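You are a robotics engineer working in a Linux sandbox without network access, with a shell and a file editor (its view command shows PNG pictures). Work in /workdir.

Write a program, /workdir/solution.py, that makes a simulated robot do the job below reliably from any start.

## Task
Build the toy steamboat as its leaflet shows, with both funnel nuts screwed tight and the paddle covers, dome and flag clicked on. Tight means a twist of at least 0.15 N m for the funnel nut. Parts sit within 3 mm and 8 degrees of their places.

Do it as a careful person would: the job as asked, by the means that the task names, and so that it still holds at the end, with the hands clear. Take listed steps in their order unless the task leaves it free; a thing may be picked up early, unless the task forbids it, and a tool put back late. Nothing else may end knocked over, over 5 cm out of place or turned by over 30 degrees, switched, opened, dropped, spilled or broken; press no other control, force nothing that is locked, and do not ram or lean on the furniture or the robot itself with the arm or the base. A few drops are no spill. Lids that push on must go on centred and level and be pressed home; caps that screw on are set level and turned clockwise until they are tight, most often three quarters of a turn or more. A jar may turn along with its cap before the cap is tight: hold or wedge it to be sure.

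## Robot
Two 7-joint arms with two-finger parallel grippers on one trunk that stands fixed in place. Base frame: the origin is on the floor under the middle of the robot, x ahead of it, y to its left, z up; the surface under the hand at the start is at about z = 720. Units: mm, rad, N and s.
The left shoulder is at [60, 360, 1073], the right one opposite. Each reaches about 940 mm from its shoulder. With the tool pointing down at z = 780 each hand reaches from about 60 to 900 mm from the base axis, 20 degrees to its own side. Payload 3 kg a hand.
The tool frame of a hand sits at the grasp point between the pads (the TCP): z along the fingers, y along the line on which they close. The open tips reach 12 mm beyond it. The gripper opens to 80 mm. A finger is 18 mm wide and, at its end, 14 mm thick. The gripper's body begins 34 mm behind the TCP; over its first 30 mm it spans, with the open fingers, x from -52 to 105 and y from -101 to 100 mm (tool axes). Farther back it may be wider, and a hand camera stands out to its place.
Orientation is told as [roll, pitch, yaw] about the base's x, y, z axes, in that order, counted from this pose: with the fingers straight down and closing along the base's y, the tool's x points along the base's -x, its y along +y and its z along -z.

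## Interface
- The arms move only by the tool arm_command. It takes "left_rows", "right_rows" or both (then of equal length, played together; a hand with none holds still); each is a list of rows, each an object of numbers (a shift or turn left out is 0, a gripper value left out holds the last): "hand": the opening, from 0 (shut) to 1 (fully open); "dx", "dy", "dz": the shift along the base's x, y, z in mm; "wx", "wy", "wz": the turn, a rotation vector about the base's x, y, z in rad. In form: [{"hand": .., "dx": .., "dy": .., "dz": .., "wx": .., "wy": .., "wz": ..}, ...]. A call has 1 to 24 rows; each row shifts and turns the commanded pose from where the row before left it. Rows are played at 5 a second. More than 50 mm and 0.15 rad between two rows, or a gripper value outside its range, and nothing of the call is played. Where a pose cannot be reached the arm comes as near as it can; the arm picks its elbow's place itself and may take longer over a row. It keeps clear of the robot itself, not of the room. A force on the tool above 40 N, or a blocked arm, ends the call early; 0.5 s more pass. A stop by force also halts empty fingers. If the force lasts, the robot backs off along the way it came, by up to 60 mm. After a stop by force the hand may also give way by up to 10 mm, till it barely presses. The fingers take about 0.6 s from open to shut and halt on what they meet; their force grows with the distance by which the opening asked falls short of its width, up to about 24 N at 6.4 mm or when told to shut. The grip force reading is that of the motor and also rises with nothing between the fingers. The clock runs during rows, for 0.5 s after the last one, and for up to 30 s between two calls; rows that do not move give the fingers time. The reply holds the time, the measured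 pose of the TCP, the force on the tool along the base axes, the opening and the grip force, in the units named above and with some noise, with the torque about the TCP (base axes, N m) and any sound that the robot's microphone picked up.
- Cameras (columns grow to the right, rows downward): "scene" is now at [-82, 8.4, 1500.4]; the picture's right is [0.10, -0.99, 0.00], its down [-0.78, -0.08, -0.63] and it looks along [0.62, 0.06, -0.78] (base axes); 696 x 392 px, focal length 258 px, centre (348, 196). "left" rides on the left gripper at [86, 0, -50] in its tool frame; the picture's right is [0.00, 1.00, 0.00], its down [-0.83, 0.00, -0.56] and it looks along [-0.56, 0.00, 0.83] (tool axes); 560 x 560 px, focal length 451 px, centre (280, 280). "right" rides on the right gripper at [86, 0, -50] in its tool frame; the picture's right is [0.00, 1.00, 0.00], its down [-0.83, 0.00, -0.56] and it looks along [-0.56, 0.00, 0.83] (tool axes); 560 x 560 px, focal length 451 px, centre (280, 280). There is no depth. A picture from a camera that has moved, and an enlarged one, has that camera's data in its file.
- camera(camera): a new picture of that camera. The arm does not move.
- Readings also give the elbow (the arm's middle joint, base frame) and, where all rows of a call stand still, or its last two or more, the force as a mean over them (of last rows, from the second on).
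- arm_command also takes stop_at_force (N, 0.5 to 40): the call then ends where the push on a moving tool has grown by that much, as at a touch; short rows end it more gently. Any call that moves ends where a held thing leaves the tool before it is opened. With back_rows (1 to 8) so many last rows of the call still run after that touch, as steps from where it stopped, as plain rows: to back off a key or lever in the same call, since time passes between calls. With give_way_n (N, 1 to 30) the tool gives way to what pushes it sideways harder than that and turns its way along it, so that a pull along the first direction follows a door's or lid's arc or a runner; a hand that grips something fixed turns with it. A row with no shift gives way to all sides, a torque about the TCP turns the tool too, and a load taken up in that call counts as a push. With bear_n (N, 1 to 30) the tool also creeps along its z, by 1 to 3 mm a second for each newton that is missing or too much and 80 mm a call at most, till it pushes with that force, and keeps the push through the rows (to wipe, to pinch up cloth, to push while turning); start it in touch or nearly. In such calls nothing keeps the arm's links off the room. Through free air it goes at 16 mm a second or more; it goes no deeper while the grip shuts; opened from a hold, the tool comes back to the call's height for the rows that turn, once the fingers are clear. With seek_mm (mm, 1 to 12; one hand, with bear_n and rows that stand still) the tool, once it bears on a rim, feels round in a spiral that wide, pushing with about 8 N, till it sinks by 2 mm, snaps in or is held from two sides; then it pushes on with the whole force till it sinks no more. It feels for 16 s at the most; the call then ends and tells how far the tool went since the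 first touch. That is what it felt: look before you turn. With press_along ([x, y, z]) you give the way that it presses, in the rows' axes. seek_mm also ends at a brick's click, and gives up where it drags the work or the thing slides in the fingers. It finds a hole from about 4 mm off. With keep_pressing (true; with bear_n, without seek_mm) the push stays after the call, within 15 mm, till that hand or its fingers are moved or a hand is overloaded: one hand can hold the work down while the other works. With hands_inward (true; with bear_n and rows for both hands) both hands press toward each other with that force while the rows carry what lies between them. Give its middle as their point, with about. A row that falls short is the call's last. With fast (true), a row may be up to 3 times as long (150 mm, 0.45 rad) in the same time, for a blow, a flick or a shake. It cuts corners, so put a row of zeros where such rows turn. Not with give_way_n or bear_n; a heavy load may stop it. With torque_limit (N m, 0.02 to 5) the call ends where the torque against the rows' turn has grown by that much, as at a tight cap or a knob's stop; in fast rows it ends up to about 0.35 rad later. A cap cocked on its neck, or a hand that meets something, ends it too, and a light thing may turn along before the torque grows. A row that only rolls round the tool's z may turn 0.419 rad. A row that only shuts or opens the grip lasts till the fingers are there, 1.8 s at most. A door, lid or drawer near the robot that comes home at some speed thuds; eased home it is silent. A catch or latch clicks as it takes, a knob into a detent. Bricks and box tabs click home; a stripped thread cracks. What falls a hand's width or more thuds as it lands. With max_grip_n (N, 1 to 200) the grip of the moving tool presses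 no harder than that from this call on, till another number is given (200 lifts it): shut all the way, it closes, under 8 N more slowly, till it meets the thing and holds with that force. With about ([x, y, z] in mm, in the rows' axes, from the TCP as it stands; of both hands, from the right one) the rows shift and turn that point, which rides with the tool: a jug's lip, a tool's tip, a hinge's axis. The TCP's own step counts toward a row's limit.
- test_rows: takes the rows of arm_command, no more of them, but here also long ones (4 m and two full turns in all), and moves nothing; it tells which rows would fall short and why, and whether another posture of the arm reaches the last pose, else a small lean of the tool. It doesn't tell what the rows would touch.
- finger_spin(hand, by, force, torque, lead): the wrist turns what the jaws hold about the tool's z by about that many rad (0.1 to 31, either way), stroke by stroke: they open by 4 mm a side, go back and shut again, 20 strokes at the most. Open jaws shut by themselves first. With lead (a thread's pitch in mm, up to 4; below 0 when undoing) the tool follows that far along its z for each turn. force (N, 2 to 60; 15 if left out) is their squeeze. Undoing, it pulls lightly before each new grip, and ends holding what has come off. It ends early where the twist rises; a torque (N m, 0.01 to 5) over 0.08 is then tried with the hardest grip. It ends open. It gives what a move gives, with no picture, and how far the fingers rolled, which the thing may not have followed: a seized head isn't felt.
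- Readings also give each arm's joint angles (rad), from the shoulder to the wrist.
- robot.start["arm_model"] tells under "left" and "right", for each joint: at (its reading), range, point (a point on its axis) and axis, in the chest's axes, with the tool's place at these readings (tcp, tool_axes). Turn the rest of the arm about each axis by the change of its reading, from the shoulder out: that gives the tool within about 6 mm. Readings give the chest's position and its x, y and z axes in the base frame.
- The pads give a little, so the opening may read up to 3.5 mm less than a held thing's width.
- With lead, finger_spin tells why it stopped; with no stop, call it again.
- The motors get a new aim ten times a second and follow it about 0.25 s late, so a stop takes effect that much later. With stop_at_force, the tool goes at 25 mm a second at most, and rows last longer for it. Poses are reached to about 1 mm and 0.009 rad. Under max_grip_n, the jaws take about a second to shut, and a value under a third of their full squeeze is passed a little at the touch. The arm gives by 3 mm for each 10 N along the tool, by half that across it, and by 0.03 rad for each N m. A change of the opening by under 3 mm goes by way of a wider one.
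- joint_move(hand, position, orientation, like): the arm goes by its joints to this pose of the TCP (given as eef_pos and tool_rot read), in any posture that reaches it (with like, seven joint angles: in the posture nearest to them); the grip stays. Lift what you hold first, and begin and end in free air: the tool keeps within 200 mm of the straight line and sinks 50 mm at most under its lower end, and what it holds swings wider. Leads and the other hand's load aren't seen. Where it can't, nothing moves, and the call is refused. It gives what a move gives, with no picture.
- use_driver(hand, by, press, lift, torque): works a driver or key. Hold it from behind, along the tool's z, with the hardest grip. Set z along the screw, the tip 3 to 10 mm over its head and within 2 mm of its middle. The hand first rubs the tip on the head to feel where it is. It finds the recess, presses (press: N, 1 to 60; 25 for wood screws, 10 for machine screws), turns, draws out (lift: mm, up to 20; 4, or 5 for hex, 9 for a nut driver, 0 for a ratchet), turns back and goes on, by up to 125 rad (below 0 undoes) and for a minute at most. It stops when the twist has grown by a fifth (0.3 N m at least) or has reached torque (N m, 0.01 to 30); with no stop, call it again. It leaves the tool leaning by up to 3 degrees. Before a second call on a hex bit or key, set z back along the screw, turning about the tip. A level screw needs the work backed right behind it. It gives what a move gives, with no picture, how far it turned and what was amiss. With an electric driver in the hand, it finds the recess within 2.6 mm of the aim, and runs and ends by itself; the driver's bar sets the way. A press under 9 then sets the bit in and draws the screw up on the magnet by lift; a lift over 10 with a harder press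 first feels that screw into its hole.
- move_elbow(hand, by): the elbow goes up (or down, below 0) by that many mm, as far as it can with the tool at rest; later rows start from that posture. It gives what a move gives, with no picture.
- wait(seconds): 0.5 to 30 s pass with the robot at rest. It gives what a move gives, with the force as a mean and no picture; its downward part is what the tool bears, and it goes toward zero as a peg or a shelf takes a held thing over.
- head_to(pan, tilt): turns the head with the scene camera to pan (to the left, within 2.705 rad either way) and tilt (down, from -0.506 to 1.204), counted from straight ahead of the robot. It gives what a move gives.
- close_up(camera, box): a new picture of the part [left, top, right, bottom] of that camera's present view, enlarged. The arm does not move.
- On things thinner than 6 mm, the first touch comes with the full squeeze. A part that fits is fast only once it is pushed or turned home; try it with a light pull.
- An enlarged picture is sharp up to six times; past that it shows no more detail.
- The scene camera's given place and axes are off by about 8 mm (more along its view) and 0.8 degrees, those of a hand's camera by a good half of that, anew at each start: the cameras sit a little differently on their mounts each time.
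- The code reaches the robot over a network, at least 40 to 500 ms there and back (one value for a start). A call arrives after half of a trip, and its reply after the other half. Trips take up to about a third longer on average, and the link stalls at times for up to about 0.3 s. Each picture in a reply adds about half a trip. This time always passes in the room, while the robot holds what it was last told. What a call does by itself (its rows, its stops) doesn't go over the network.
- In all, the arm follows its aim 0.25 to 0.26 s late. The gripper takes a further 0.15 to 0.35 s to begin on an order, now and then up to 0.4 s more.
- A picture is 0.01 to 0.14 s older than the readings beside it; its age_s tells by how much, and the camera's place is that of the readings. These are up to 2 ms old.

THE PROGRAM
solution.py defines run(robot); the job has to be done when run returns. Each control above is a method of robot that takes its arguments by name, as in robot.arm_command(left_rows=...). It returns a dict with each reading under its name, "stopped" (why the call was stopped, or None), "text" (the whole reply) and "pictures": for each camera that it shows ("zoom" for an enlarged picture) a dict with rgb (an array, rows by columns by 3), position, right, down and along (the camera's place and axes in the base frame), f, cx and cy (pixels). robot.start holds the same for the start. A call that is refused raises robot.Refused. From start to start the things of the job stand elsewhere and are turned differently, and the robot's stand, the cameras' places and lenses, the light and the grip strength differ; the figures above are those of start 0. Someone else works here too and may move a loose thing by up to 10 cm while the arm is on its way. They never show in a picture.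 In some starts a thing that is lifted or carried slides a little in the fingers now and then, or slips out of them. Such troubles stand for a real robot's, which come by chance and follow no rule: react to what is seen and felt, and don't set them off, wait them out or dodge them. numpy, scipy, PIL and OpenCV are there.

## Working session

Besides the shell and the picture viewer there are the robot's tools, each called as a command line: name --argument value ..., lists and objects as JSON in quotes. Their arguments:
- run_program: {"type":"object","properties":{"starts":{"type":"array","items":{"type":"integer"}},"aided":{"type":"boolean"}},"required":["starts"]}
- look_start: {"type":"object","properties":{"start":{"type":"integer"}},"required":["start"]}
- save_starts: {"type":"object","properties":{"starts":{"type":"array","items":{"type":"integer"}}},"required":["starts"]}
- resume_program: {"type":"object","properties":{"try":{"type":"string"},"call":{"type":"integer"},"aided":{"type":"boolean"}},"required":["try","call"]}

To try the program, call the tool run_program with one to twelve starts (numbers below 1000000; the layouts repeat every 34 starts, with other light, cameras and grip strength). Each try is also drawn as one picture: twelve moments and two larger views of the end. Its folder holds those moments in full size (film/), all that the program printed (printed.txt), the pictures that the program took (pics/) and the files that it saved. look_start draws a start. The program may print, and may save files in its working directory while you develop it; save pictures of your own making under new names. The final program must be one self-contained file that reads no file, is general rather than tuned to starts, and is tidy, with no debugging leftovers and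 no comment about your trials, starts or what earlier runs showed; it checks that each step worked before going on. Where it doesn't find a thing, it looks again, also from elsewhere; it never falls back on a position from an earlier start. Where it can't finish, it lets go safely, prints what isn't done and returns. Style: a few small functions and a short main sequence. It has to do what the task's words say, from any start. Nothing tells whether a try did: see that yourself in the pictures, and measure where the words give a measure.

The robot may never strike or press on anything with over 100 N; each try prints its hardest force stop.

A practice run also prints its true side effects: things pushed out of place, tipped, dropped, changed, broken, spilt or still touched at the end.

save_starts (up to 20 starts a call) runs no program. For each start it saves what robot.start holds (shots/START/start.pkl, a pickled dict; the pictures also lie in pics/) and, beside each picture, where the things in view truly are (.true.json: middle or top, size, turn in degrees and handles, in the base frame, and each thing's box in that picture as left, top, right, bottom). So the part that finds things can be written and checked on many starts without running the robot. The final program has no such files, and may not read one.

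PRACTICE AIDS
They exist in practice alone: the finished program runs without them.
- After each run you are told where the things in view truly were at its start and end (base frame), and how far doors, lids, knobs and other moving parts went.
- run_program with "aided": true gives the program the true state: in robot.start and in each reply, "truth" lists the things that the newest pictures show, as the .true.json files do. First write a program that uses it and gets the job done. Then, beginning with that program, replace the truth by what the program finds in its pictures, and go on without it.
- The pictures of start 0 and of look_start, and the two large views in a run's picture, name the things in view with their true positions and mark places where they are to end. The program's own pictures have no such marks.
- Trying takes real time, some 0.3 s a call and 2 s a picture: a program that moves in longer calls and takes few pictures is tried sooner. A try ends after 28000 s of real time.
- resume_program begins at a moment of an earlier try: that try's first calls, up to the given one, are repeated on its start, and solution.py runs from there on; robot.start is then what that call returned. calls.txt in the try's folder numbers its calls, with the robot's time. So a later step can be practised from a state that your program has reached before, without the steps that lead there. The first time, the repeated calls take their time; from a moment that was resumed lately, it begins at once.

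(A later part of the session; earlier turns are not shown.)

```bash
cd /workdir; cat src/f_job.py
```

```text
# ---------------------------------------------------------------- the table

@dataclass(eq=False)
class Part:
    kind: Kind
    T: np.ndarray
    seat: Seat = None  # once it is seen to sit there
    fast: bool = False  # once it has clicked or come tight

    @property
    def middle(self):
        return apply(self.T, self.kind.shape.middle)


class Table:
    """What is known of the things on the table, and the looks that tell it."""

    def __init__(self, robot):
        frame = shift(600, 0, 764) @ turn("z", -90)
        self.robot, self.head = robot, Camera(robot, "scene", frame)
        self.arms = [Arm(robot, side, frame) for side in ("right", "left")]
        self.hull, self.parts, self.leaflet = Part(HULL, np.eye(4)), [], None
        self.busy = None  # the arm that is over the table
        self.held = self.grasp = self.width = None  # its part, its pose in the part's frame, the width it pinches

    def loose(self):
        return [part for part in self.parts if not part.seat]

    def missing(self, kind):
        return sum(seat.kind is kind for seat in SEATS) - sum(part.kind is kind for part in self.parts)

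    def at(self, seat):
        return self.hull.T @ seat.T

    def sits(self, part, seat):
        """Whether a part is in a seat, and fast there if it should be. A fast part has little play to doubt."""
        return part.fast == bool(seat.fastening) and astray(part.kind, part.T, self.at(seat), 1 + part.fast) < 1

    def things(self, *but):
        parts = [(part.kind.shape, part.T) for part in (self.hull, *self.parts) if part not in but]
        return [(HOLDERS, np.eye(4))] + parts

    def cloud(self, *but):
        """Points on all that a hand must keep clear of; the leaflet gets a margin."""
        leaflet = apply(self.leaflet, LEAFLET.shape.cloud[::9] * [1.03, 1, 1] - [0, 7, 0])
        return np.concatenate([leaflet] + [apply(T, shape.cloud) for shape, T in self.things(*but)])

    def way(self, arm, goal, opening=None):
        load = apply(inv(self.grasp), self.held.kind.shape.cloud[::3]) if self.held else np.zeros((0, 3))
        return route(arm, goal, max(arm.opening, opening or 0), self.cloud(self.held), load)

    def unwind(self, arm, goal):
        """Takes a hand up, and by the joints to a goal, for an arm winds itself up as it follows rows."""
        way = self.way(arm, arm.home)
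        arm.command(arm.rows(way if arm.reaches(*way) else [raised(arm.T, 220)], 45, 0.14))
        arm.swing(goal)

    def use(self, arm):
        """Makes room for an arm, or with None for the head's view."""
        if self.busy not in (None, arm):
            self.unwind(self.busy, self.busy.parking)
        self.busy = arm

    def travel(self, arm, goal, opening=None):
        self.use(arm)
        if not arm.reaches(*(way := self.way(arm, goal, opening))):
            self.unwind(arm, arm.home)
            if not arm.manages(way := self.way(arm, goal, opening)):
                raise Trouble(f"the {arm.side} arm does not reach that far")
        arm.move(*way, opening=opening)

    def block(self, views, *but):
        """Tells the views which known things may hide others."""
        known = [(PLATE, np.eye(4)), (LEAFLET.shape, self.leaflet)] + self.things(*but)
        for view in views:
            view.blockers = [blocker for blocker in view.blockers if blocker[0] is FINGER] + known
        return views

    def look(self, arm):
        view = arm.camera.look()
        view.blockers = arm.fingers(self.width if self.held else 0)
        return view

    def look_from(self, arm, poses, opening=None):
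        return [self.travel(arm, T, opening) or self.look(arm) for T in poses]

    def glance(self, arm, point, distance, yaw, tilt):
        """A hand's view of a point from about this side, or from the nearest side that its arm reaches."""
        poses = [(viewpoint(point, distance, yaw + a, tilt + b), abs(a) / 10 + b / 5)
                 for a, b in product(range(-180, 180, 15), (0, 10, 20))]
        poses = [T for T, _ in sorted(poses, key=lambda option: arm.strain(option[0]) + option[1])]
        self.use(arm)
        return self.look_from(arm, [next(filter(arm.reaches, poses[:30]), poses[0])], opening=80)[0]

    def take_bearings(self, camera):
        """Finds the hull and the leaflet with a camera that overlooks the table; returns whether it sees them well."""
        wide = camera.look()
        for x, y in ((0, 0), (-300, 0), (300, 0), (0, -150), (0, 200)):
            view = camera.close_up(wide, list(product((x - 400, x + 400), (y - 220, y + 230), [-15])))
            if (T := hull_in(view)) is not None:
                break
        else:
            return False
        camera.frame = camera.frame @ T
        camera.calibrate([view], FIXTURES, (6, 4, 3, 2, 1.2, 1))
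        camera.balance([view])
        for arm in self.arms:
            arm.camera.frame = camera.frame
        view = camera.close_up(wide, list(product((-400, 450), (60, 330), (TABLE, 120))))
        stands = [shift(x, 150, TABLE) @ turn("z", a) for a in range(-28, 29, 4) for x in (-40, 80)]
        self.leaflet = recognise(view, LEAFLET, stands, (2, 2, 0.01, 0.01, 0.01, 1))[1]
        self.leaflet[1, 3] = max(self.leaflet[1, 3], 122)  # It stands clear of the board.
        return camera.tint.min() > GLARE

    def find_hull(self):
        """Looks for the hull with the head's camera or, if that is of no use, with those of the hands."""
        for arm in self.arms:
            arm.move(arm.parking)
        self.robot.head_to(pan=0, tilt=0.8)
        if self.head and self.take_bearings(self.head):
            return
        self.head = None
        for arm in self.arms:
            arm.swing(viewpoint((0, 40, 0), 560, 90, 34))
            seen = self.take_bearings(arm.camera)
            arm.swing(arm.parking)
            if seen:
                return
        raise Trouble("the hull is not in sight")

    def calibrate(self, arm):
        """Shows the hull to a hand's camera from several sides."""
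        camera, views, offsets = arm.camera, [], []
        for x, distance, yaw, tilt in ((40, 340, 5, 35), (20, 290, 80, 50), (40, 320, 165, 20), (20, 230, 90, 10)):
            views.append(self.glance(arm, (x, 0, 0), distance, 90 - arm.sign * yaw, tilt))
            offsets.append((arm.reading @ CAMERA_IN_HAND - views[-1].told)[:3, 3])
        camera.offset = np.mean(offsets, 0)
        self.block(views, self.hull)
        _, T = fit(views[:1], HULL.shape, np.eye(4), (20, 14, 10, 7, 5), (25, 25, 10, 0.01, 0.01, 0.03))
        camera.frame = camera.frame @ T
        arm.sight = camera.calibrate(views, HULL.shape, (8, 6, 4, 3, 1.5, 0.8, 0.5, 0.4))
        camera.balance(self.block(views))

    def collect(self, views):
        """Finds the loose parts anew in these views; those on the hull and those that they don't show are kept."""
        old = [part for part in self.loose() if floor_under(part.middle[None])[0] < 0]
        self.parts = [part for part in self.parts if part not in old]
        for kind in SEARCH_ORDER:
            if missing := self.missing(kind):
                self.parts += [Part(kind, T) for _, T in search(self.block(views), kind, missing)]
        for part in old:
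            if self.missing(part.kind) and all(norm(part.middle - other.middle) > 20 for other in self.loose()):
                self.parts.append(part)

    def survey(self):
        """Looks the table over with the head's camera."""
        if self.head:
            self.use(None)
            wide = self.head.look()
            self.collect([self.head.close_up(wide, list(product((x, x + 380), (y, y + 290), (TABLE, -10))))
                          for x in (-470, -160, 150) for y in (-310, -70)])

    def sweep(self):
        """Looks the table over with the hands' cameras."""
        self.collect([self.glance(self.arms[x < 0], (x, y, BOARD), 340, 90, 15)
                      for x, y in product((350, 130, -90, -310), (-180, 70))])

    def boat_views(self, x):
        arm = max(self.arms, key=lambda arm: arm.sight)
        return [self.glance(arm, (x, 0, 30), 270, yaw, tilt) for yaw, tilt in ((45, 35), (135, 35), (90, 0))]

    def search_boat(self, seat):
        """Looks round a seat for a part that may have fallen on the boat."""
        if not self.missing(seat.kind):
            return self.survey()
        views = self.block(self.boat_views(seat.T[0, 3]))
        T = locate(views, seat.kind, self.at(seat))
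        if T is not None and max(score(view, seat.kind, T)[0] for view in views) > LIKELY:
            self.parts.append(Part(seat.kind, T))

    def refit(self, views, part):
        """Brings a loose part's pose up to date from near views; raises if the part is not there."""
        arm, found = self.busy, locate(self.block(views, part), part.kind, part.T)
        if found is None:  # It has been moved, or something is in the way of a view.
            views = views + self.look_from(arm, [lookout(arm, part.middle, arm.opening, self.cloud(), tilts=[8])])
            found = locate(self.block(views, part), part.kind, part.T)
        if found is None:
            self.parts.remove(part)
            raise Trouble(f"the {part.kind.name} is no longer where it was")
        sunk = -clearance(apply(found, part.kind.shape.corners))
        part.T = shift(z=sunk if 0 < sunk < 4 else 0) @ found

    def follow_hull(self, views):
        """Sees where the hull, which has some play in its cradle, has got to with all that sits on it."""
        freedom = (1, 1, 0.05, 1e-4, 1e-4, 0.006)
        self.hull.T = fit(self.block(views, self.hull), HULL.shape, self.hull.T, (2, 1.2, 0.8, 0.5), freedom)[1]
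        for part in self.parts:
            part.T = self.at(part.seat) if part.seat else part.T

    def inspect(self, views, part, seat):
        """Sees whether a part sits in its seat; raises, with its pose brought up to date, if not."""
        self.follow_hull(views)
        shape, end = part.kind.shape, self.at(seat)
        support, T = fit(self.block(views, part), shape, end, (1.5, 0.8, 0.5), (1, 1, 1, 0.02, 0.02, 0.05))
        better, U = strongest(pin_down(views, shape, start) for start in (T, part.T))[0]
        part.T, part.seat = U if better > max(support + 0.04, 0.35) else T, None
        if max(support, better) < 0.22:
            self.refit(views, part)
        if not self.sits(part, seat):
            raise Trouble(f"the {part.kind.name} does not sit right")
        part.T, part.seat = end, seat


# ---------------------------------------------------------------- the job

@dataclass
class Plan:
    """An arm takes a part that lies at `start` and sets it down in a seat or aside; take and put are its poses."""
    arm: Arm
    width: float
    start: np.ndarray
    take: np.ndarray
    put: np.ndarray
    seat: Seat


class Job(Table):
    """The steps that are done on the table."""

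    def open_seats(self):
        return [seat for seat in SEATS if all(part.seat is not seat for part in self.parts)]

    def tried(self, step, *arguments):
        """Does a step; if it fails or is refused, tells that and returns None."""
        try:
            return step(*arguments)
        except Exception as trouble:
            print(trouble)

    def plan(self, part, seat, *gone):
        """The easiest way to take a part to its seat or, with no seat, to stand it on a free spot; or None."""
        kind, best, cheapest, cloud = part.kind, None, np.inf, self.cloud(part, *gone)
        here = near(cloud, part.T)
        there = near(cloud, seat.T) if seat else free_spots(self.arms, kind, self.cloud(*gone))
        flips = [part.T, flipped(kind, part.T)][:1 + kind.flips]
        starts = [T for flip in flips for T in twins(kind, flip)]
        for (cost, grasp, width), arm in product(grasps(kind), self.arms):
            cost += 0.3 * (arm is not self.busy) + 12 * max(0, 0.55 - arm.sight)
            if cost > cheapest or seat and seat.fastening == "screw" and grasp[2, 2] < 0.999:
                continue
            take, start, rise = best_hold(arm, grasp, width, starts, here, 4, cheapest - cost)
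            if start is None:
                continue
            hand, limit = shift(z=rise) @ start @ grasp, cheapest - cost - take
            grasp = inv(start) @ hand
            if seat:
                put, end, rise = best_hold(arm, grasp, width, twins(kind, self.at(seat)), there, seat.slide, limit)
            else:
                (put, end), rise = best_rest(arm, kind, grasp, width, there, cloud, limit), 0
            if end is not None:
                cheapest, best = cost + take + put, Plan(arm, width, start, hand, shift(z=rise) @ end @ grasp, seat)
        return best

    def approach(self, part, seat):
        """Brings a hand over a part and sees it from there; returns the plan, or None if no grasp has room."""
        seen = []
        for _ in range(12):
            plan = seat and self.plan(part, seat) or self.plan(part, None)
            if not plan and seen:
                return None
            arm = plan.arm if plan else self.arms[int(part.middle[0] < 20)]
            opening = jaws(plan.take, plan.width, self.cloud(part)) if plan else 80
            hover = plan.take @ shift(z=50) if plan else lookout(arm, part.middle, opening, self.cloud())
            if arm in seen and (apart(arm.T, hover) < 18 or seen.count(arm) > 1):
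                self.travel(arm, hover, opening)
                return plan
            self.use(arm)
            if arm.wound and not seen:
                self.unwind(arm, arm.home)
            side = lookout(arm, part.middle, opening, self.cloud(), hover)
            stages = [[hover, plan.take], [raised(plan.take, 90), raised(plan.put, 130), plan.put]] if plan else []
            if arm.manages([side], *stages):
                self.refit(self.look_from(arm, [side, hover], opening), part)
                seen.append(arm)
        raise Trouble(f"no hand gets over the {part.kind.name}")

    def in_the_way(self, part):
        """The loose neighbour, if any, that leaves no room round a part."""
        others = sorted(self.loose(), key=lambda other: norm(other.middle - part.middle))[1:4]
        if self.plan(part, None, *others):
            return next((other for other in others if self.plan(part, None, other)), others[0])

    def best_stroke(self, part):
        """The arm and the stroke that best move a part toward a place where a grasp has room."""
        cloud, points = self.cloud(part), apply(part.T, part.kind.shape.cloud)
        ways = (way for way in ways_out(points, cloud) if self.plan(Part(part.kind, pose(way) @ part.T), None, part))
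        options = [(-cost - arm.strain(stroke[0]) - norm(way) / 25, arm, *stroke) for way in islice(ways, 8)
                   for cost, *stroke in strokes(points, way, near(cloud, part.T)) for arm in self.arms]
        if not options or np.isinf(strongest(options)[0][0]):
            raise Trouble(f"no hand gets at the {part.kind.name}")
        return strongest(options)[0][1:]

    def shove(self, part):
        """Slides a part for which no grasp has room, with the fingertips behind it or else on top of it."""
        arm, hand, step, on_top = self.best_stroke(part)
        self.travel(arm, shift(z=45) @ hand, opening=0)
        if arm.feel(shift(z=-8 * on_top) @ hand, 3, mm=2.5) != on_top:
            arm.refused.append(hand)
            raise Trouble(f"the fingers did not get at the {part.kind.name}")
        start = shift(z=-3 * on_top) @ arm.T
        arm.command(arm.rows([start, step @ start], 3, 0.05), stop_at_force=20 if on_top else 8)
        arm.ease()
        arm.feel(shift(z=45) @ arm.T, 8)
        part.T = step @ part.T

    def take(self, part, plan, lift=35):
        arm, hand, opening = plan.arm, plan.take, plan.arm.opening
        if (arm.centre(hand @ shift(z=30)) or arm.centre(hand)) and apart(arm.T, hand) > 3:
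            arm.refused.append(hand)
            raise Trouble(f"the hand met something on its way to the {part.kind.name}")
        # The jaws will centre the part and square it.
        self.grasp = inv(plan.start) @ hand @ nudge(step_of(inv(hand) @ arm.T) * [1, 0, 1, 0, 1, 0])
        arm.grip(0)
        if not -5 < arm.opening - plan.width < 2.5 or arm.feel(shift(z=lift) @ arm.T, 7, mm=5) and arm.opening > 3:
            if arm.opening < 1:
                self.parts.remove(part)
            arm.grip(opening)
            raise Trouble(f"the {part.kind.name} could not be picked up")
        self.held, self.width = part, plan.width
        self.check_jaws()

    def check_jaws(self):
        opening, part = self.busy.opening, self.held
        if opening < 1:
            self.held = None
            self.parts.remove(part)
            raise Trouble(f"the {part.kind.name} slipped out of the fingers")
        if opening < max(self.width - 9, 0.75 * self.width):
            top = apply(inv(self.grasp), part.kind.shape.corners)[:, 2].max()
            self.grasp, self.width = self.grasp @ shift(z=top + 10), opening
            raise Trouble(f"the {part.kind.name} hangs in the fingers by its end")

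    def check_grasp(self):
        """Sees how the held part now sits between the fingers, and where the hull is under it."""
        self.check_jaws()
        arm, part = self.busy, self.held
        views = self.block([self.look(arm)], part)
        self.grasp = grasp_seen(views[0], part.kind, arm.T, self.grasp)
        part.T = arm.T @ inv(self.grasp)
        self.follow_hull(views)

    def hover(self, seat):
        """Carries the held part to just over its seat; returns its pose in the seat and how high to let it go."""
        arm = self.busy
        for count in range(5):
            ends, cloud = twins(seat.kind, self.at(seat)), near(self.cloud(self.held), seat.T)
            _, end, rise = best_hold(arm, self.grasp, self.width, ends, cloud, seat.slide + 2)
            off_axis = self.grasp[2, 2] < 0.996 or norm(self.grasp[:2, 3]) > 2.5
            if end is None or off_axis and seat.fastening == "screw":
                raise Trouble(f"the {seat.kind.name} sits askew in the fingers")
            over = shift(z=max(seat.lead, rise) + 16) @ end @ self.grasp
            if count and apart(arm.T, over) < 7:
                return end, rise
            self.travel(arm, over)
            self.check_grasp()
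        raise Trouble(f"the {seat.kind.name} keeps shifting in the fingers")

    def lower(self, seat, end, rise):
        """Feels the held part on to its mate and down; returns whether it went in."""
        arm, home = self.busy, end @ self.grasp
        enough = home[2, 3] + {"screw": 12.2, "click": 3.2, "": rise + 2.5}[seat.fastening]
        arm.centre(shift(z=max(seat.lead + 3, rise)) @ home)
        for may_seek in (True, False):
            while (before := arm.T[2, 3]) > enough or before > home[2, 3] + rise + 1 and not seat.fastening:
                arm.feel(shift(z=rise or -3) @ home, 5, mm=2.5)
                self.check_jaws()
                if arm.T[2, 3] > before - 1:
                    break
            if arm.T[2, 3] < enough:
                return True
            if may_seek:
                arm.seek()
                home[:2, 3] = arm.T[:2, 3]
        return False

    def click(self):
        """Presses the held part home; returns whether it is fast."""
        arm = self.busy
        for force in (12, 22):
            arm.feel(shift(z=-16) @ arm.T, force, mm=1.5)
            if "snap" in arm.heard:
                return True
        return arm.feel(shift(z=8) @ arm.T, 4, mm=1.5)

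    def screw(self, seat):
        """Turns the held nut down its stud; returns whether it came tight."""
        tight = any(self.busy.screw() for _ in range(6))
        self.grasp = inv(self.at(seat)) @ self.busy.T
        return tight

    def let_go(self):
        """Opens the jaws and draws the hand back gently."""
        arm, part, self.held = self.busy, self.held, None
        part.T = arm.T @ inv(self.grasp)
        arm.grip(jaws(arm.T, self.width, self.cloud(part)))
        arm.feel(arm.T @ shift(z=20), 6, mm=3)
        arm.move(arm.T @ shift(z=30))

    def mount(self, seat):
        """Puts the held part in its seat, fastens it and sees that it sits right."""
        arm, part = self.busy, self.held
        for _ in range(3):
            arm.heard = ""
            end, rise = self.hover(seat)
            if self.lower(seat, end, rise) and (seat.fastening != "click" or self.click()):
                break
            arm.feel(shift(z=end[2, 3] + seat.lead + 10 - (arm.T @ inv(self.grasp))[2, 3]) @ arm.T, 12)
        else:
            raise Trouble(f"the {part.kind.name} does not go home")
        part.fast = self.screw(seat) if seat.fastening == "screw" else bool(seat.fastening)
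        self.let_go()
        views = [self.look(arm)] + self.look_from(arm, [lookout(arm, part.middle, arm.opening, self.cloud(), arm.T)])
        if seat.fastening and not part.fast:
            self.refit(views, part)
            raise Trouble(f"the {part.kind.name} does not come tight")
        self.inspect(views, part, seat)

    def turn_straight(self, part, plan):
        """Turns a part that is fast on its mate, but points the wrong way, where it sits."""
        self.take(part, plan, lift=0)
        plan.arm.feel(plan.put, 8)
        self.let_go()

    def set_aside(self):
        """Stands the held part on a free spot or, failing that, lowers it where it is."""
        self.check_jaws()
        arm, kind = self.busy, self.held.kind
        spots = free_spots(self.arms, kind, self.cloud())
        _, end = best_rest(arm, kind, self.grasp, self.width, spots, self.cloud(self.held))
        if end is not None:
            self.tried(self.travel, arm, shift(z=25) @ end @ self.grasp)
        self.check_jaws()
        arm.feel(shift(z=TABLE - arm.T[2, 3]) @ arm.T, 4, mm=2.5)
        self.let_go()

    def recover(self):
        """Gets the busy hand empty and clear of things after a trouble."""
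        if self.busy:
            self.busy.ease()
            self.busy.feel(raised(self.busy.T, min(self.busy.T[2, 3] + 40, 120)), 10, mm=5)
        for _ in range(4):
            if self.held:
                self.tried(self.set_aside)

    def advance(self, seat):
        """Mounts a part in the seat, or else stands it or what is in its way elsewhere; raises at a trouble."""
        if self.missing(seat.kind):
            raise Trouble(f"a {seat.kind.name} is not in sight")
        parts = [part for part in self.loose() if part.kind is seat.kind]
        part = min(parts, key=lambda part: norm(part.middle - seat.T[:3, 3]))
        plan, other = self.approach(part, seat), None
        if self.sits(part, seat):
            part.T, part.seat = self.at(seat), seat
            return True
        if not plan and (other := self.in_the_way(part)):
            plan = self.approach(other, None)
        if not plan:
            self.shove(part)
        elif part.kind is FLAG and part.fast and norm((plan.take - plan.put)[:3, 3]) < 5:
            self.turn_straight(part, plan)
        else:
            self.take(other or part, plan)
            self.mount(seat) if plan.seat else self.set_aside()
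        return True

    def place(self, seat):
        """Gets a part into a seat, looking the table over after each trouble; returns whether it sits there."""
        looks = cycle([self.survey, lambda: self.search_boat(seat), self.sweep])
        for arm in self.arms:
            arm.refused = []
        for _ in range(20):
            if not self.tried(self.advance, seat):
                self.tried(self.recover)
                self.tried(next(looks))
            if seat not in self.open_seats():
                return True
        return False

    def review(self):
        """Looks once more at the parts that nothing holds down; returns whether they all still sit."""
        views = self.boat_views(50)
        for part in [part for part in self.parts if part.kind in (DUCK, DOME, FLAG, BUOYS[-1])]:
            self.tried(self.inspect, views, part, part.seat)
        return not self.open_seats()

    def set_up(self):
        self.find_hull()
        self.survey()
        for arm in self.arms:
            self.calibrate(arm)
        return True

    def build(self):
        for _ in range(2):
            if not all(map(self.place, self.open_seats())) or self.review():
                break


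def run(robot):
    job = Job(robot)
    if any(job.tried(job.set_up) for _ in range(2)):
        job.tried(job.build)
    if job.held:
        job.tried(job.recover)
    job.tried(job.use, None)
    left = [seat.kind.name for seat in job.open_seats()]
    print("Not done: " + ", ".join(left) if left else "The steamboat is built.")
```

```bash
cd /workdir; cat src/d_arm.py src/e_plan.py
```

```text
# ---------------------------------------------------------------- the arms

class Trouble(Exception):
    """A step has not worked."""


FINGER = Shape(box(-9.5, 9.5, 0, 14, -12.5, 5, "hand"), box(-10.5, 10.5, 0, 25, 5, 35, "hand"))
CAMERA_IN_HAND = shift(-86, 0, 50) @ turn("y", -34.2)  # its -z is the line of sight
ROOM = 5  # by how much the open jaws are wider than a part, at least
GIVE = 0.5  # mm by which the hand yields to a newton


def hand_pose(reply, side):
    return pose(reply[side + "_eef_pos"], Rotation.from_euler("xyz", reply[side + "_tool_rot"]).as_matrix())


class Arm:
    """One arm with its hand and camera. Poses are those of the hand, in the hull's frame."""

    def __init__(self, robot, side, frame):
        self.robot, self.side, self.sign = robot, side, 1 if side == "left" else -1
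        self.camera, self.shoulder = Camera(robot, side, frame), np.array([60, 360 * self.sign, 1073])
        self.sight, self.refused, self.heard = 1.0, [], ""
        self.note(robot.start)

    def note(self, reply):
        """Takes in the readings. They, and the aim that the motors were last given, are in the base frame."""
        self.reading, self.opening = hand_pose(reply, self.side), reply[self.side + "_opening"]
        self.wound = np.abs(reply[self.side + "_joint angles"])[[2, 4]].max() > 0.9
        force = np.array(reply[self.side + "_force"])
        self.pressing = norm(force) > 3.5
        self.aim = pose(-GIVE * force * self.pressing) @ self.reading
        self.heard += reply.get("heard") or ""
        return reply["stopped"]

    @property
    def T(self):
        return inv(self.camera.frame) @ self.reading

    @property
    def parking(self):
        return inv(self.camera.frame) @ shift(380, 600 * self.sign, 1080) @ turn("z", -20 * self.sign)

    @property
    def home(self):
        return shift(-150 * self.sign, -130, 220) @ turn("z", 90 - 45 * self.sign)

    def fingers(self, width=0):
        return [(FINGER, self.T @ turn("z", a) @ shift(y=max(self.opening, width) / 2)) for a in (0, 180)]

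    def yaw(self, T):
        """For a pose in the base frame: the yaw in the middle of the wrist's range, and the twist from there."""
        x, y, _ = T[:3, 3] + 200 * T[:3, 2] - self.shoulder
        middle = np.arctan2(y, x) - self.sign * np.pi / 4
        return middle, (np.arctan2(T[1, 0] - T[0, 1], T[0, 0] + T[1, 1]) - middle + np.pi) % (2 * np.pi) - np.pi

    def strain(self, T):
        """How awkward a pose is for this arm; infinite where it is out of reach."""
        lean = angle(UP, T[:3, 2])
        if lean > 66 or abs(T[2, 1]) > 0.45 or any(norm((T - U) * [40, 40, 40, 1]) < 12 for U in self.refused):
            return np.inf
        T = self.camera.frame @ T
        twist, change = abs(np.degrees(self.yaw(T)[1])), angle(T[:3, 0], self.reading[:3, 0])
        way = self.shoulder - apply(T, 207 * UP)
        reach = norm(way - 88 * unit(way - T[:3, 2] * (way @ T[:3, 2])))
        if twist > 160 or not 225 < reach < 716:
            return np.inf
        return (twist / 150) ** 4 + lean / 60 + max(0, 300 - reach, reach - 620) / 50 + min(change, 20) / 80

    def path(self, poses, mm, radians):
        """The poses with steps between them, turning the way that the wrist can go."""
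        stops = [np.r_[T[:3, 3], lean_of(T)[:2], sum(self.yaw(T))] for T in self.camera.frame @ poses]
        path = [poses[0]]
        for a, b in zip(stops, stops[1:]):
            count = int(max(norm((b - a)[:3]) / mm, (norm((b - a)[3:5]) + abs(b - a)[5]) / radians)) + 1
            for p in np.linspace(a, b, count + 1)[1:]:
                path.append(inv(self.camera.frame) @ nudge(np.r_[p[:5], 0]) @ turn("z", np.degrees(p[5])))
        return path

    def rows(self, poses, mm, radians):
        path = self.camera.frame @ self.path([inv(self.camera.frame) @ self.aim, *poses], mm, radians)
        steps = [np.r_[B[:3, 3] - A[:3, 3], step_of(B @ inv(A))[3:]] for A, B in zip(path, path[1:])]
        return [dict(zip(("dx", "dy", "dz", "wx", "wy", "wz"), step.tolist())) for step in steps]

    def reaches(self, *poses):
        reply = self.robot.test_rows(**{self.side + "_rows": self.rows(poses, 600, 1.5)})
        return self.side + " hand would fall short" not in reply

    def manages(self, *stages):
        """Whether the arm gets through these lists of poses; if not, it refuses the end of the first that fails."""
        if self.reaches(*chain(*stages)):
            return True
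        self.refused += [stage[-1] for k, stage in enumerate(stages, 1) if not self.reaches(*chain(*stages[:k]))][:1]
        return False

    def command(self, rows, goal=None, **options):
        """Plays rows that lead to a goal; returns why they were stopped, if they were."""
        for k in range(0, len(rows), 24):
            if stopped := self.note(self.robot.arm_command(**{self.side + "_rows": rows[k:k + 24]}, **options)):
                return stopped
        # A single arrival is off by chance; only a part of its error is worth making up for.
        if goal is not None and (self.pressing or apart(goal, self.T) < 3):
            self.aim = self.camera.frame @ goal @ nudge(0.35 * step_of(inv(goal) @ self.T) * (not self.pressing))

    def move(self, *poses, opening=None):
        rows = self.rows(poses, 45, 0.14)
        if opening is not None:
            rows[0]["hand"] = min(opening / 80, 1)
        stopped = self.command(rows + [{}], poses[-1])
        if not stopped and apart(self.T, poses[-1]) > 6:  # It may still be on its way.
            stopped = self.command([{}] * 3, poses[-1])
        if stopped or apart(self.T, poses[-1]) > 8:
            raise Trouble(f"the {self.side} arm did not arrive: {stopped or 'it fell short'}")

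    def swing(self, T):
        """Goes by the joints to a pose high over the table, ending with the elbow up."""
        T = self.camera.frame @ T
        x, y, _ = T[:3, 3] - self.shoulder
        self.note(self.robot.joint_move(hand=self.side, position=T[:3, 3].tolist(),
                                        orientation=Rotation.from_matrix(T[:3, :3]).as_euler("xyz").tolist(),
                                        like=[float(-self.sign * np.arctan2(y, x)), 0, 0, 2.3, 0, 1, -0.8]))

    def ease(self):
        """Stops pressing."""
        if self.pressing:
            self.command(self.rows([self.T], 4, 0.05) + [{}], self.T)

    def feel(self, T, force, mm=4):
        """Goes gently to a pose, or till it touches something; returns whether it did."""
        touched = bool(self.command(self.rows([T], mm, 0.05), T, stop_at_force=force)) or self.pressing
        self.ease()
        return touched

    def centre(self, T):
        """Goes gently to a pose, and tries again while it is off sideways; returns whether it touched something."""
        for _ in range(5):
            if self.feel(T, 5):
                return True
            if norm((self.T - T)[:2, 3]) < 0.55:
                break
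        return False

    def seek(self):
        """Feels round for the hole under what the hand holds."""
        self.command([{}] * 3, bear_n=8, seek_mm=3, press_along=[0, 0, -1])
        self.ease()

    def grip(self, opening):
        self.command([{"hand": min(opening / 80, 1)}, {}, {}], inv(self.camera.frame) @ self.aim)

    def screw(self):
        """Turns what the jaws hold clockwise for a while; returns whether it has come tight."""
        stopped = self.note(self.robot.finger_spin(hand=self.side, by=25, force=20, torque=0.25, lead=1.8))
        return "torque" in (stopped or "")


# ---------------------------------------------------------------- planning grasps and paths

PITCHES = [0] + [sign * a for a in (12, 25, 40, 46, 52, 64, 77, 90, 116, 132, 150) for sign in (1, -1)]


def hand_boxes(opening):
    """The half of the hand on its +y side, as the low and the high corners of boxes."""
    w = opening / 2
    boxes = np.array([(-9, w, -12, 9, w + 14, 4), (-9, w, 4, 9, w + 17, 9), (-9, w, 9, 9, w + 20.5, 15),
                      (-10, w, 15, 10, w + 25, 35), (-20, 0, 34.5, 20, 100, 105), (20, 0, 44.5, 54, 17, 105),
                      (-107, 0, 49, -73, 14, 95), (-77, 0, 69, -20, 6, 95), (-50, 0, 105, 50, 100, 300)])
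    return boxes[:, :3], boxes[:, 3:]


def gap(T, opening, cloud):
    """How near the hand at pose T comes to the points, up to 20 mm."""
    low, high = hand_boxes(opening)
    points = apply(inv(T), cloud).astype(np.float32)
    points[:, 1] = abs(points[:, 1])
    points = points[((points > low.min(0) - 20) & (points < high.max(0) + 20)).all(1)][:, None]
    return norm(np.maximum(np.maximum(low - points, points - high), 0), axis=2).min(initial=20)


def near(cloud, T):
    return cloud[(norm(cloud[:, :2] - T[:2, 3], axis=1) < 190) & (cloud[:, 2] > T[2, 3] - 30)]


def clearance(points):
    """How near the points come to the floor."""
    return (points[:, 2] - floor_under(points)).min(initial=100)


def height(T, opening):
    """How near the hand at pose T comes to the floor."""
    low, high = hand_boxes(opening)
    corners = np.concatenate([np.where(pick, low, high) for pick in product((0, 1), (0, 1), [1])])
    return clearance(apply(T, np.r_[corners, corners * [1, -1, 1]]))


@cache
def grasps(kind):
    """The hand's poses in the part's frame, as (cost, pose, width), the best first."""
    found = []
    for rank, (pinch, width) in enumerate(kind.pinches):
        for pitch, yaw in product(PITCHES, (0, 180) if kind.spins == 1 else [0]):
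            grasp = pinch @ turn("z", yaw) @ turn("y", pitch) @ shift(z=8)
            if pinch[2, 3] < 7 and 20 < abs(pitch) < 55:  # Leaning fingers get that low only with their corners.
                grasp = grasp @ shift(-5.7 * np.sign(pitch), 0, 1.1)
            if (abs(pitch) <= 90 or not kind.flips) and gap(grasp, width + ROOM + 2, kind.shape.cloud) > 2:
                found.append((0.3 * rank + abs(pitch) / 20, grasp, width))
    return sorted(found, key=lambda grasp: grasp[0])


def twins(kind, T):
    """The poses in which a part would look as it does at T, apart from flips."""
    if kind.spins:
        return [T @ turn("z", a) for a in range(0, 360, 360 // kind.spins)]
    x, y, _ = T[2, :3] if abs(T[2, 2]) < 0.999 else T[0, :3]
    return [T @ turn("z", np.degrees(np.arctan2(y, x)) + a) for a in range(0, 360, 15)]


def astray(kind, T, seat, slack=1):
    """How far a part at pose T is from its pose in the seat, as a share of what is let pass."""
    tilt, spin = (angle(T[:3, k], seat[:3, k]) for k in (2, 0))
    tilt, spin = min(tilt, 180 - tilt) if kind.flips else tilt, (0, spin, min(spin, 180 - spin))[kind.spins]
    return max(norm(apply(T - seat, kind.shape.middle)) / 2.7 / slack, tilt / 6.5 / slack, spin / 4.5)


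def best_hold(arm, grasp, width, poses, cloud, slide, limit=np.inf):
    """Of a part's poses the one where the hand has the most ease and room: (cost, part's pose, hand's rise)."""
    best, opening = (limit, None, 0), width + ROOM
    for strain, T in sorted(((arm.strain(T @ grasp), T) for T in poses), key=lambda s: s[0]):
        for rise in np.arange(slide, -1, -1) if strain + 0.15 < best[0] else ():
            hand = shift(z=rise) @ T @ grasp
            if height(hand, opening) < 1 or (room := gap(hand, opening, cloud)) < 0.7:
                break
            cost = strain + rise / 4 + 1.5 / room
            if cost < best[0] and gap(hand @ shift(z=25), opening, cloud) > 0.7:
                best = cost, T, rise
    return best if best[1] is not None else (np.inf, None, 0)


def free_spots(arms, kind, cloud):
    """Some level places that both arms reach, well apart and with the most room round them for such a part."""
    radius = norm(kind.shape.corners[:, :2], axis=1).max() + 8
    spots = np.array(list(product(range(-380, 441, 20), range(-210, 31, 20), [0])), float)
    floors = [floor_under(spots + corner) for corner in product((-radius, radius), (-radius, radius), [0])]
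    spots[:, 2] = floors[0]
    reach = np.max([norm((apply(arm.camera.frame, spots) - arm.shoulder)[:, :2], axis=1) for arm in arms], 0)
    room, room_above = (cKDTree(cloud[cloud[:, 2] > z, :2]).query(spots[:, :2])[0] for z in (TABLE + 10, -10))
    suitable = (np.ptp(floors, axis=0) == 0) & (spots[:, 2] <= BOARD) & (reach < 780) & (room > radius)
    cost, chosen = reach / 20 - np.minimum(room, radius + 50) - np.minimum(room_above, 130) / 2, []
    for spot in spots[suitable][np.argsort(cost[suitable])]:
        if all(norm(spot - other) > 70 for other in chosen):
            chosen.append(spot)
    return chosen[:5]


def best_rest(arm, kind, grasp, width, spots, cloud, limit=np.inf):
    """Where to stand a part that is held so, as nearly as it will sit in its seat: (cost, part's pose)."""
    wanted = angle(UP, next(seat for seat in SEATS if seat.kind is kind).T[:3, 2])
    leans = np.arange(-64, 65)
    attitudes = [pose(R=(turn("y", lean) @ inv(grasp))[:3, :3]) for lean in leans]
    tilts = np.array([abs(angle(UP, A[:3, 2]) - wanted) for A in attitudes]) + abs(leans) / 100
    for k in sorted(range(tilts.argmin() % 6, len(tilts), 6), key=lambda k: tilts[k]):
        corners = apply(attitudes[k], kind.shape.corners)
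        standing = pose(-np.r_[corners.mean(0)[:2], corners[:, 2].min()]) @ attitudes[k]
        poses = [pose(spot) @ turn("z", a) @ standing for spot in spots for a in range(0, 360, 30)]
        cost, T, _ = best_hold(arm, grasp, width, poses, cloud, 0, limit - tilts[k] / 6)
        if T is not None:
            return cost + tilts[k] / 6, T
    return np.inf, None


def ways_out(points, cloud):
    """The level shifts along which these points slide freely to the open table, the shortest and roomiest first."""
    tree, ways = cKDTree(cloud), []
    tightest, lowest = min(tree.query(points)[0].min(), 3) - 0.7, min(clearance(points), 0) - 2
    for heading in range(0, 360, 20):
        for mm in range(10, 241, 10):
            way = apply(turn("z", heading), [mm, 0, 0])
            if (room := tree.query(points + way)[0].min()) < tightest or clearance(points + way) < lowest:
                break
            if mm in (30, 60, 100, 160, 240) and (abs(points.mean(0) + way - [20, -50, 0])[:2] < [420, 190]).all():
                ways.append((min(room, 40) - mm, way))
    return [way for _, way in strongest(ways)]


def strokes(points, way, cloud):
    """How the shut fingertips can move these points a stretch along a way, as (cost, hand's pose, shift, on top)."""
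    heading, ahead = np.degrees(np.arctan2(way[1], way[0])), unit(way)
    top = points[points[:, 2] > points[:, 2].max() - 2].mean(0)
    for yaw, lean in product(range(0, 360, 90), (0, 25, -25, 42)):
        tool, step = turn("yz", (lean, heading + yaw)) @ shift(z=12), pose(ahead * min(norm(way) + 12, 60))
        behind = (pose(points.mean(0) - mm * ahead) @ tool for mm in range(12, 100, 3))
        behind = (shift(z=2 - min(height(T, 0), height(step @ T, 0))) @ T for T in behind)
        hand = next((T for T in behind if min(gap(T, 0, points), gap(shift(z=15) @ T, 0, points)) > 3), None)
        options = [(4, pose(top - 5 * ahead) @ tool, pose(26 * ahead), True)]
        if hand is not None and gap(shift(z=3) @ pose(12 * ahead) @ hand, 0, points) == 0:
            options.append((0, hand, step, False))
        for cost, hand, step, on_top in options:
            room = min(gap(T @ hand, 0, cloud) for T in (shift(z=30), shift(), pose(step[:3, 3] / 2), step))
            if room > 1:
                yield cost + 4 / room, hand, step, on_top


def jaws(T, width, cloud):
    """How wide to open round a part: as wide as there is room for."""
    room = {more: min(gap(T, width + more, cloud), 4 * height(T, width + more), 4) for more in (16, 12, 8, ROOM)}
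    return width + max(room, key=room.get)


def viewpoint(point, distance, yaw, tilt):
    """The hand's pose that turns its camera to a point, from this far and tilted so far from straight down."""
    return pose(point) @ turn("yz", (-tilt, yaw)) @ shift(z=distance) @ inv(CAMERA_IN_HAND)


def raised(T, z):
    return shift(z=max(0, z - T[2, 3])) @ T


def lookout(arm, point, opening, cloud, other=None, tilts=(34, 55)):
    """A free pose from which the hand's camera sees a point from near, and from another side than from `other`."""
    def sight(T):
        return unit((T @ CAMERA_IN_HAND)[:3, 3] - point)

    def cost(T):
        turning = 0 if other is None else angle(T[:3, 0], other[:3, 0])
        return min(arm.strain(T), 50) + T[2, 3] / 60 + turning / 100

    poses = [viewpoint(point, *how) for how in product((150, 190, 250), range(0, 360, 15), tilts)]
    poses = sorted((T for T in poses if other is None or angle(sight(T), sight(other)) > 29), key=cost)
    return next((T for T in poses if min(gap(T, opening, cloud), height(T, opening)) > 14), poses[0])


def route(arm, goal, opening, cloud, load):
    """The lowest way to the goal that keeps the hand, and the points that it carries, clear of the cloud."""
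    start, tree = arm.T, cKDTree(cloud)

    def clear(T):
        carried = apply(T, load)
        return (height(T, opening) > 12 and clearance(carried) > 10 and gap(T, opening, cloud) > 12
                and np.isinf(tree.query(carried, distance_upper_bound=10)[0]).all())

    for a, b in sorted(product(range(0, 301, 30), repeat=2), key=lambda z: sum(z) + max(z) / 9):
        way = [raised(start, a), raised(goal, b)]
        if min(a - start[2, 3], b - goal[2, 3]) > -30 and all(map(clear, arm.path(way, 20, 0.15)[1:-1])):
            return way + [goal]
    return [raised(start, 300), raised(goal, 300), goal]
```

```bash
cd /workdir; cat dev/hook.py; cat /tmp/tail.py; cat dev/seat.sh; awk 'length>120' src/*.py
```

```text
# ================================================================ DEV HOOK (not part of the final program)
import pickle as _pk, time as _tm, traceback as _tb, os as _os, sys as _sy
np.set_printoptions(suppress=True, precision=1, linewidth=200)
import builtins as _b
def print(*a, **k):
    if "file" in k: return _b.print(*a, **k)
    if isinstance(a[0], Exception) and not isinstance(a[0], Trouble): _b.print("EXC", _tb.format_exc(), file=_LOG, flush=True)
    _b.print("PRINT", *a, file=_LOG, flush=True); _NP[0] += 1
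    if _NP[0] <= 5 or str(a[0])[:4] in ('Not ', 'The '): _b.print(*[str(x)[:90] for x in a], **k)
_LOG, _IMS, _N, _NP = open("log.txt", "w"), [], [0], [0]
def _p(*a):
    print(*a, file=_LOG, flush=True)
def _f(T):
    l = np.degrees(lean_of(T)); return "[%.1f %.1f %.1f | %.1f %.1f %.0f]" % (*T[:3, 3], *l[:2], np.degrees(np.arctan2(T[1, 0] - T[0, 1], T[0, 0] + T[1, 1])))
def _draw(views, shape, T, text, size=200):
    ims = []
    for v in views:
        im = np.ascontiguousarray(v.rgb[:, :, ::-1]); U = v.outline(shape, T, 120)[1]
        C = v.pixel(apply(T, shape.corners)); c = (C.max(0) + C.min(0)) / 2; h = min((C.max(0) - C.min(0)).max() * .7, 330); o = c - h; k = size / (2 * h)
        im = cv2.warpAffine(im, np.array([[k, 0, -k * o[0]], [0, k, -k * o[1]]]), (size, size), flags=cv2.INTER_AREA)
        for u in (U - o) * k: cv2.circle(im, tuple(np.round(u * 8).astype(int)), 5, (0, 255, 0), -1, cv2.LINE_AA, 3)
        t = "%d %s" % (len(_IMS), text)
        cv2.putText(im, t, (2, 12), 0, .42, (0, 0, 0), 3); cv2.putText(im, t, (2, 12), 0, .42, (0, 255, 255), 1); ims.append(im)
    _IMS.append(0); cv2.imwrite("o%03d.jpg" % (len(_IMS) - 1), np.hstack(ims)); return "img %d" % (len(_IMS) - 1)
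_SH = {id(k.shape): k.name for k in SEARCH_ORDER + [LEAFLET, HULL]}; _SH[id(FINGER)] = "finger"; _SH[id(PLATE)] = "plate"; _SH[id(HOLDERS)] = "holders"
def _case(what, views, **k):
    vs = [dict(png=cv2.imencode(".png", v.rgb)[1], told=v.told, f=v.told_f, centre=v.centre, cam=(v.camera.frame, v.camera.mount, v.camera.lens, v.camera.tint, v.camera.offset),
               blockers=[(_SH[id(s)], T) for s, T in v.blockers]) for v in views]
    _pk.dump(dict(what=what, views=vs, **k), open("case%03d.pkl" % len(_IMS), "wb"))
_GAIN = [0]
_DROP, _DROPPED, _RNG = [False], set(), np.random.default_rng()
class _Spy:
    def __init__(s, robot): s.r = robot; s.start = robot.start; s.Refused = robot.Refused; s.job = None
    def __getattr__(s, name):
        def call(**kw):
            drop = False
            if _DROP[0] and name == "arm_command" and len(kw) == 1 and s.job.held and _sy._getframe(4).f_code.co_name == "hover" and s.job.held.kind.name not in _DROPPED and s.job.held.kind.name not in globals().get("_SPARE", ()):
                key = next(iter(kw)); rows = kw[key]
                if globals().get("_LATE") == "any":
                    _DROPPED.add(s.job.held.kind.name); drop = True; n = len(rows); rows = [{k: v for k, v in r.items() if k != "hand"} for r in rows[:18]]
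                    k = int(_RNG.integers(0, max(1, len(rows) - 2))); rows[k]["hand"] = min((s.job.width + 14) / 80, 1); _p("TEST DROP", s.job.held.kind.name, "row", k + 1, "of", n)
                    kw = {key: rows[:k + 4] + [{}, {}, {}, {"hand": 0}, {}, {}]}
                elif globals().get("_LATE") and len(rows) < 19:
                    _DROPPED.add(s.job.held.kind.name); drop = True; rows = [{k: v for k, v in r.items() if k != "hand"} for r in rows]
                    k = max(0, len(rows) - 1 - int(_RNG.integers(0, 4))); rows[k]["hand"] = min((s.job.width + 14) / 80, 1); _p("TEST DROP", s.job.held.kind.name, "row", k + 1, "of", len(rows))
                    kw = {key: rows + [{}, {}, {}, {"hand": 0}, {}, {}]}
                elif len(rows) > 6:
                    _DROPPED.add(s.job.held.kind.name); drop = True
                    rows = [{k: v for k, v in r.items() if k != "hand"} for r in rows[:5]] + [{}, {}, {"hand": 0}, {}, {}]
                    rows[1]["hand"] = min((s.job.width + 14) / 80, 1); kw = {key: rows}; _p("TEST DROP", s.job.held.kind.name)
            r = getattr(s.r, name)(**kw); _N[0] += 1
            if drop: r = dict(r, stopped="test drop")
            if name in ("camera", "close_up") and kw["camera"] == "scene" and _GAIN[0]:
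                for p in r["pictures"].values(): p["rgb"] = np.clip(p["rgb"] * _GAIN[0], 0, 255).astype(np.uint8)
            if name in ("camera", "close_up", "head_to"):
                if r.get("heard"): _p("   HEARD", r["heard"])
                return r
            if name == "test_rows":
                for k in r:
                    if "fall short" in k: _p("   #%d test_rows" % _N[0], k, str(r[k])[:140])
                return r
            side = kw.get("hand") or ("left" if "left_rows" in kw else "right")
            arm = [a for a in s.job.arms if a.side == side][0]; T = inv(arm.camera.frame) @ hand_pose(r, side)
            opts = " ".join("%s=%s" % (k[:4], v) for k, v in kw.items() if not k.endswith("_rows") and k not in ("hand", "press_along", "position", "orientation", "like"))
            if name == "joint_move" or name == "arm_command" and len(kw[side + "_rows"]) > 6: opts += " q" + str(np.array(r[side + "_joint angles"]))
            extra = {k: v for k, v in r.items() if "mean force" not in k and k not in s.start and k not in ("pictures", "truth") and "joints allow" not in k and "arm_model" != k and not k.startswith("stop")}
            held = " part " + _f(T @ inv(s.job.grasp)) if s.job.held else " " + _f(T)
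            st = (r["stopped"] or "").replace("the force on the tool changed by as much as was asked; the commanded pose now lies on the row's line, as far along as the tool got", "TOUCH").replace("stopped in row", "row")
            _p("   #%d %.0fs %s %s%s F%s o%.1f" % (_N[0], r["time_s"], side[0], name if name != "arm_command" else len(kw[side + "_rows"]), held, np.array(r[side + "_force"]) @ arm.camera.frame[:3, :3], r[side + "_opening"]),
               opts, st[:140], extra or "")
            return r
        return call
def _sup(vs, kind, T): return "sup %.2f sc %s" % (fit(vs, kind.shape, T, (.5,), [.1] * 3 + [.001] * 3)[0], " ".join("%.2f" % score(v, kind, T)[0] for v in vs))
_locate, _grasp_seen, _inspect, _collect, _calibrate = locate, grasp_seen, Table.inspect, Table.collect, Table.calibrate
def locate(views, kind, T):
    U = _locate(views, kind, T); _case("locate", views, kind=kind.name, T=T, out=U); V = T if U is None else U
    _p(" refit", kind.name, "LOST" if U is None else "", _f(V), "moved", norm(apply(T - V, kind.shape.middle)).round(1), _sup(views, kind, V), _draw(views, kind.shape, V, "see " + kind.name)); return U
def grasp_seen(view, kind, hand, grasp):
    g = _grasp_seen(view, kind, hand, grasp); T = hand @ inv(g); _case("grasp", [view], kind=kind.name, hand=hand, grasp=grasp, out=g)
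    _p(" in hand", kind.name, "slip", _f(inv(g) @ grasp), _sup([view], kind, T), _draw([view], kind.shape, T, "held")); return g
def _new_inspect(self, views, part, seat):
    T0 = part.T
    try: _inspect(self, views, part, seat)
    finally:
        end = self.at(seat); self.block(views, part); _case("inspect", views, kind=part.kind.name, T=T0, end=end)
        s, U = pin_down(views, part.kind.shape, end)
        _p(" INSPECT", part.kind.name, "OK" if part.seat else "BAD " + _f(part.T), "off", apply(U - end, part.kind.shape.middle), "astray %.2f" % astray(part.kind, U, end), _sup(views, part.kind, U), _draw(views, part.kind.shape, U if part.seat else part.T, "set"))
_follow, _plan = Table.follow_hull, Job.plan
def _new_follow(self, views):
    _follow(self, views); T = self.hull.T; _p(" hull %.1f %.1f %.1f %.2f" % (*T[:3, 3], np.degrees(np.arctan2(T[1, 0], T[0, 0]))))
def _new_plan(self, part, seat, *gone):
    t = _tm.process_time(); p = _plan(self, part, seat, *gone)
    _p(" plan", part.kind.name, "seat" if seat else "aside", [g.kind.name for g in gone] or "", "%s take %s put %s w%.0f" % (p.arm.side, _f(p.take), _f(p.put), p.width) if p else "NONE", "%.1fs" % (_tm.process_time() - t)); return p
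Table.follow_hull, Job.plan = _new_follow, _new_plan
def _new_collect(self, views):
    _collect(self, views); _case("collect", views, kind="hull"); _IMS.append(0)
    _p("survey %d:" % (len(_IMS) - 1), "; ".join("%s %d %d t%d" % (p.kind.name.split()[-1] if "buoy" not in p.kind.name else p.kind.name[:6], *p.middle[:2], angle(p.T[:3, 2], UP)) for p in self.parts if not p.seat), "MISSING", [k.name for k in SEARCH_ORDER if self.missing(k)])
def _new_calibrate(self, arm):
    _calibrate(self, arm); c = arm.camera; _p("leaflet", _f(self.leaflet), "calib", arm.side, "%.2f" % arm.sight, _f(c.frame), step_of(c.mount)[:3], "%.4f" % c.lens, c.tint.round(2).tolist())
Table.inspect, Table.collect, Table.calibrate = _new_inspect, _new_collect, _new_calibrate
def _state(job):
    cam = lambda c: (c.frame, c.mount, c.lens, c.tint, c.offset)
    return dict(head=cam(job.head or job.arms[0].camera), arms=[(cam(a.camera), a.sight) for a in job.arms], leaflet=job.leaflet, hull=job.hull.T, busy=job.busy and job.busy.side,
                parts=[(p.kind.name, p.T, p.seat and SEATS.index(p.seat)) for p in job.parts])
def _load(job, st):
    job.head.frame, job.head.mount, job.head.lens, job.head.tint, job.head.offset = st["head"]
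    for a, (c, q) in zip(job.arms, st["arms"]):
        a.camera.frame, a.camera.mount, a.camera.lens, a.camera.tint, a.camera.offset = c; a.sight = q
        if a.side == st["busy"]: job.busy = a
    job.leaflet = st["leaflet"]; job.hull.T = st.get("hull", np.eye(4))
    job.parts = [Part([k for k in SEARCH_ORDER if k.name == n][0], T, None if s is None or s is False else SEATS[s]) for n, T, s in st["parts"]]
_init, _place, _run = Job.__init__, Job.place, run
def _new_init(self, robot):
    _init(self, robot); robot.job = self
def _new_place(self, seat):
    k = SEATS.index(seat)
    if k < _FROM or k >= _TO or _ONLY and k not in _ONLY: return True
    _p("== seat", k, seat.kind.name, "after call", _N[0], "cpu %.0f" % _tm.process_time()); _pk.dump(_state(self), open("state%02d.pkl" % k, "wb"))
    ok = _place(self, seat)
    if not ok: _p("FAILED seat", k); _b.print("FAILED", k); _FAILED.append(k)
    return ok or len(_FAILED) < 4
_FAILED, _ONLY, _review = [], [], Job.review
Job.review = lambda self: True if _FAILED or _ONLY or _FROM or _TO < 19 else _review(self)
Job.__init__, Job.place = _new_init, _new_place
_DRAGS, _approach = set(), Job.approach
def _new_approach(self, part, seat):
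    plan = _approach(self, part, seat)
    if part.kind.name in _DRAGS:
        _DRAGS.remove(part.kind.name); _p("TEST DRAG", part.kind.name, part.middle); self.shove(part); _p("  dragged to", part.middle); plan = _approach(self, part, seat)
    return plan
Job.approach = _new_approach
_lower, _TW = Job.lower, []
def _new_lower(self, seat, end, rise):
    if seat.kind is FLAG and _TW: end = end @ turn("z", _TW.pop()); _p("TEST TWIST")
    return _lower(self, seat, end, rise)
Job.lower = _new_lower
def run(robot):
    global _FROM, _TO
    _TW.extend(globals().get("_TWIST", {}).get(robot.start["right_eef_pos"][0], ()))
    _DRAGS.update(globals().get("_DRAG", {}).get(robot.start["right_eef_pos"][0], ()))
    _ONLY.extend(globals().get("_SPANS", {}).get(robot.start["right_eef_pos"][0], ()))
    _GAIN[0] = globals().get("_GLARE", {}).get(robot.start["right_eef_pos"][0], float(_os.environ.get("GLARE", 0)))
    _DROP[0] = robot.start["right_eef_pos"][0] in globals().get("_TORTURE", ())
    if _DROP[0] and isinstance(_TORTURE, dict): _DROPPED.update(k.name for k in SEARCH_ORDER if k.name not in _TORTURE[robot.start["right_eef_pos"][0]])
    if _STATE:
        import base64
        Table.find_hull = lambda self: _load(self, _pk.loads(base64.b64decode(_STATE)))
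        Table.calibrate = lambda self, arm: None
        real = Table.survey
        def once(self): Table.survey = real
        Table.survey = once
    try:
        _run(_Spy(robot))
    except Exception:
        _p(_tb.format_exc()); _b.print(_tb.format_exc()[-150:])
    _p("end cpu %.0f" % _tm.process_time())
_LATE="any"
_A=["ballast","paddle cover","roof","funnel nut","duck","dome","white lifebuoy"]
_B=["paddle wheel","cabin","funnel","wheelhouse","mast","flag","purple lifebuoy"]
_TORTURE={560.0:_A,484.8:_B,501.2:_A,581.0:_B,637.0:["paddle wheel","paddle cover","duck","mast","dome","flag"]}
_TWIST={588.7:[12],548.2:[-7],521:[12]}
_GLARE={408.6:2.6}
#!/bin/bash
# seat.sh RUN SEAT [all]
awk -v a="== seat $2 " -v b="== seat $(($2+1)) " 'index($0,a){p=1} index($0,b){p=0} p' /workdir/runs/$1/log.txt | { [ -n "$3" ] && cat || grep -v -E "^   #|^ hull"; } | sed -E 's/ q\[[^]]*\]//; s/ [0-9.]+s$//; s/-0\.0/0/g; s/\.[0-9]([] ])/\1/g' | cut -c1-${W:-135}
```

save_starts --starts '[31,65,99]'

```text
shots/31: start.pkl, pics/000_scene.true.json, pics/000_right.true.json, pics/000_left.true.json
shots/65: start.pkl, pics/000_scene.true.json, pics/000_right.true.json, pics/000_left.true.json
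shots/99: start.pkl, pics/000_scene.true.json, pics/000_right.true.json, pics/000_left.true.json
```

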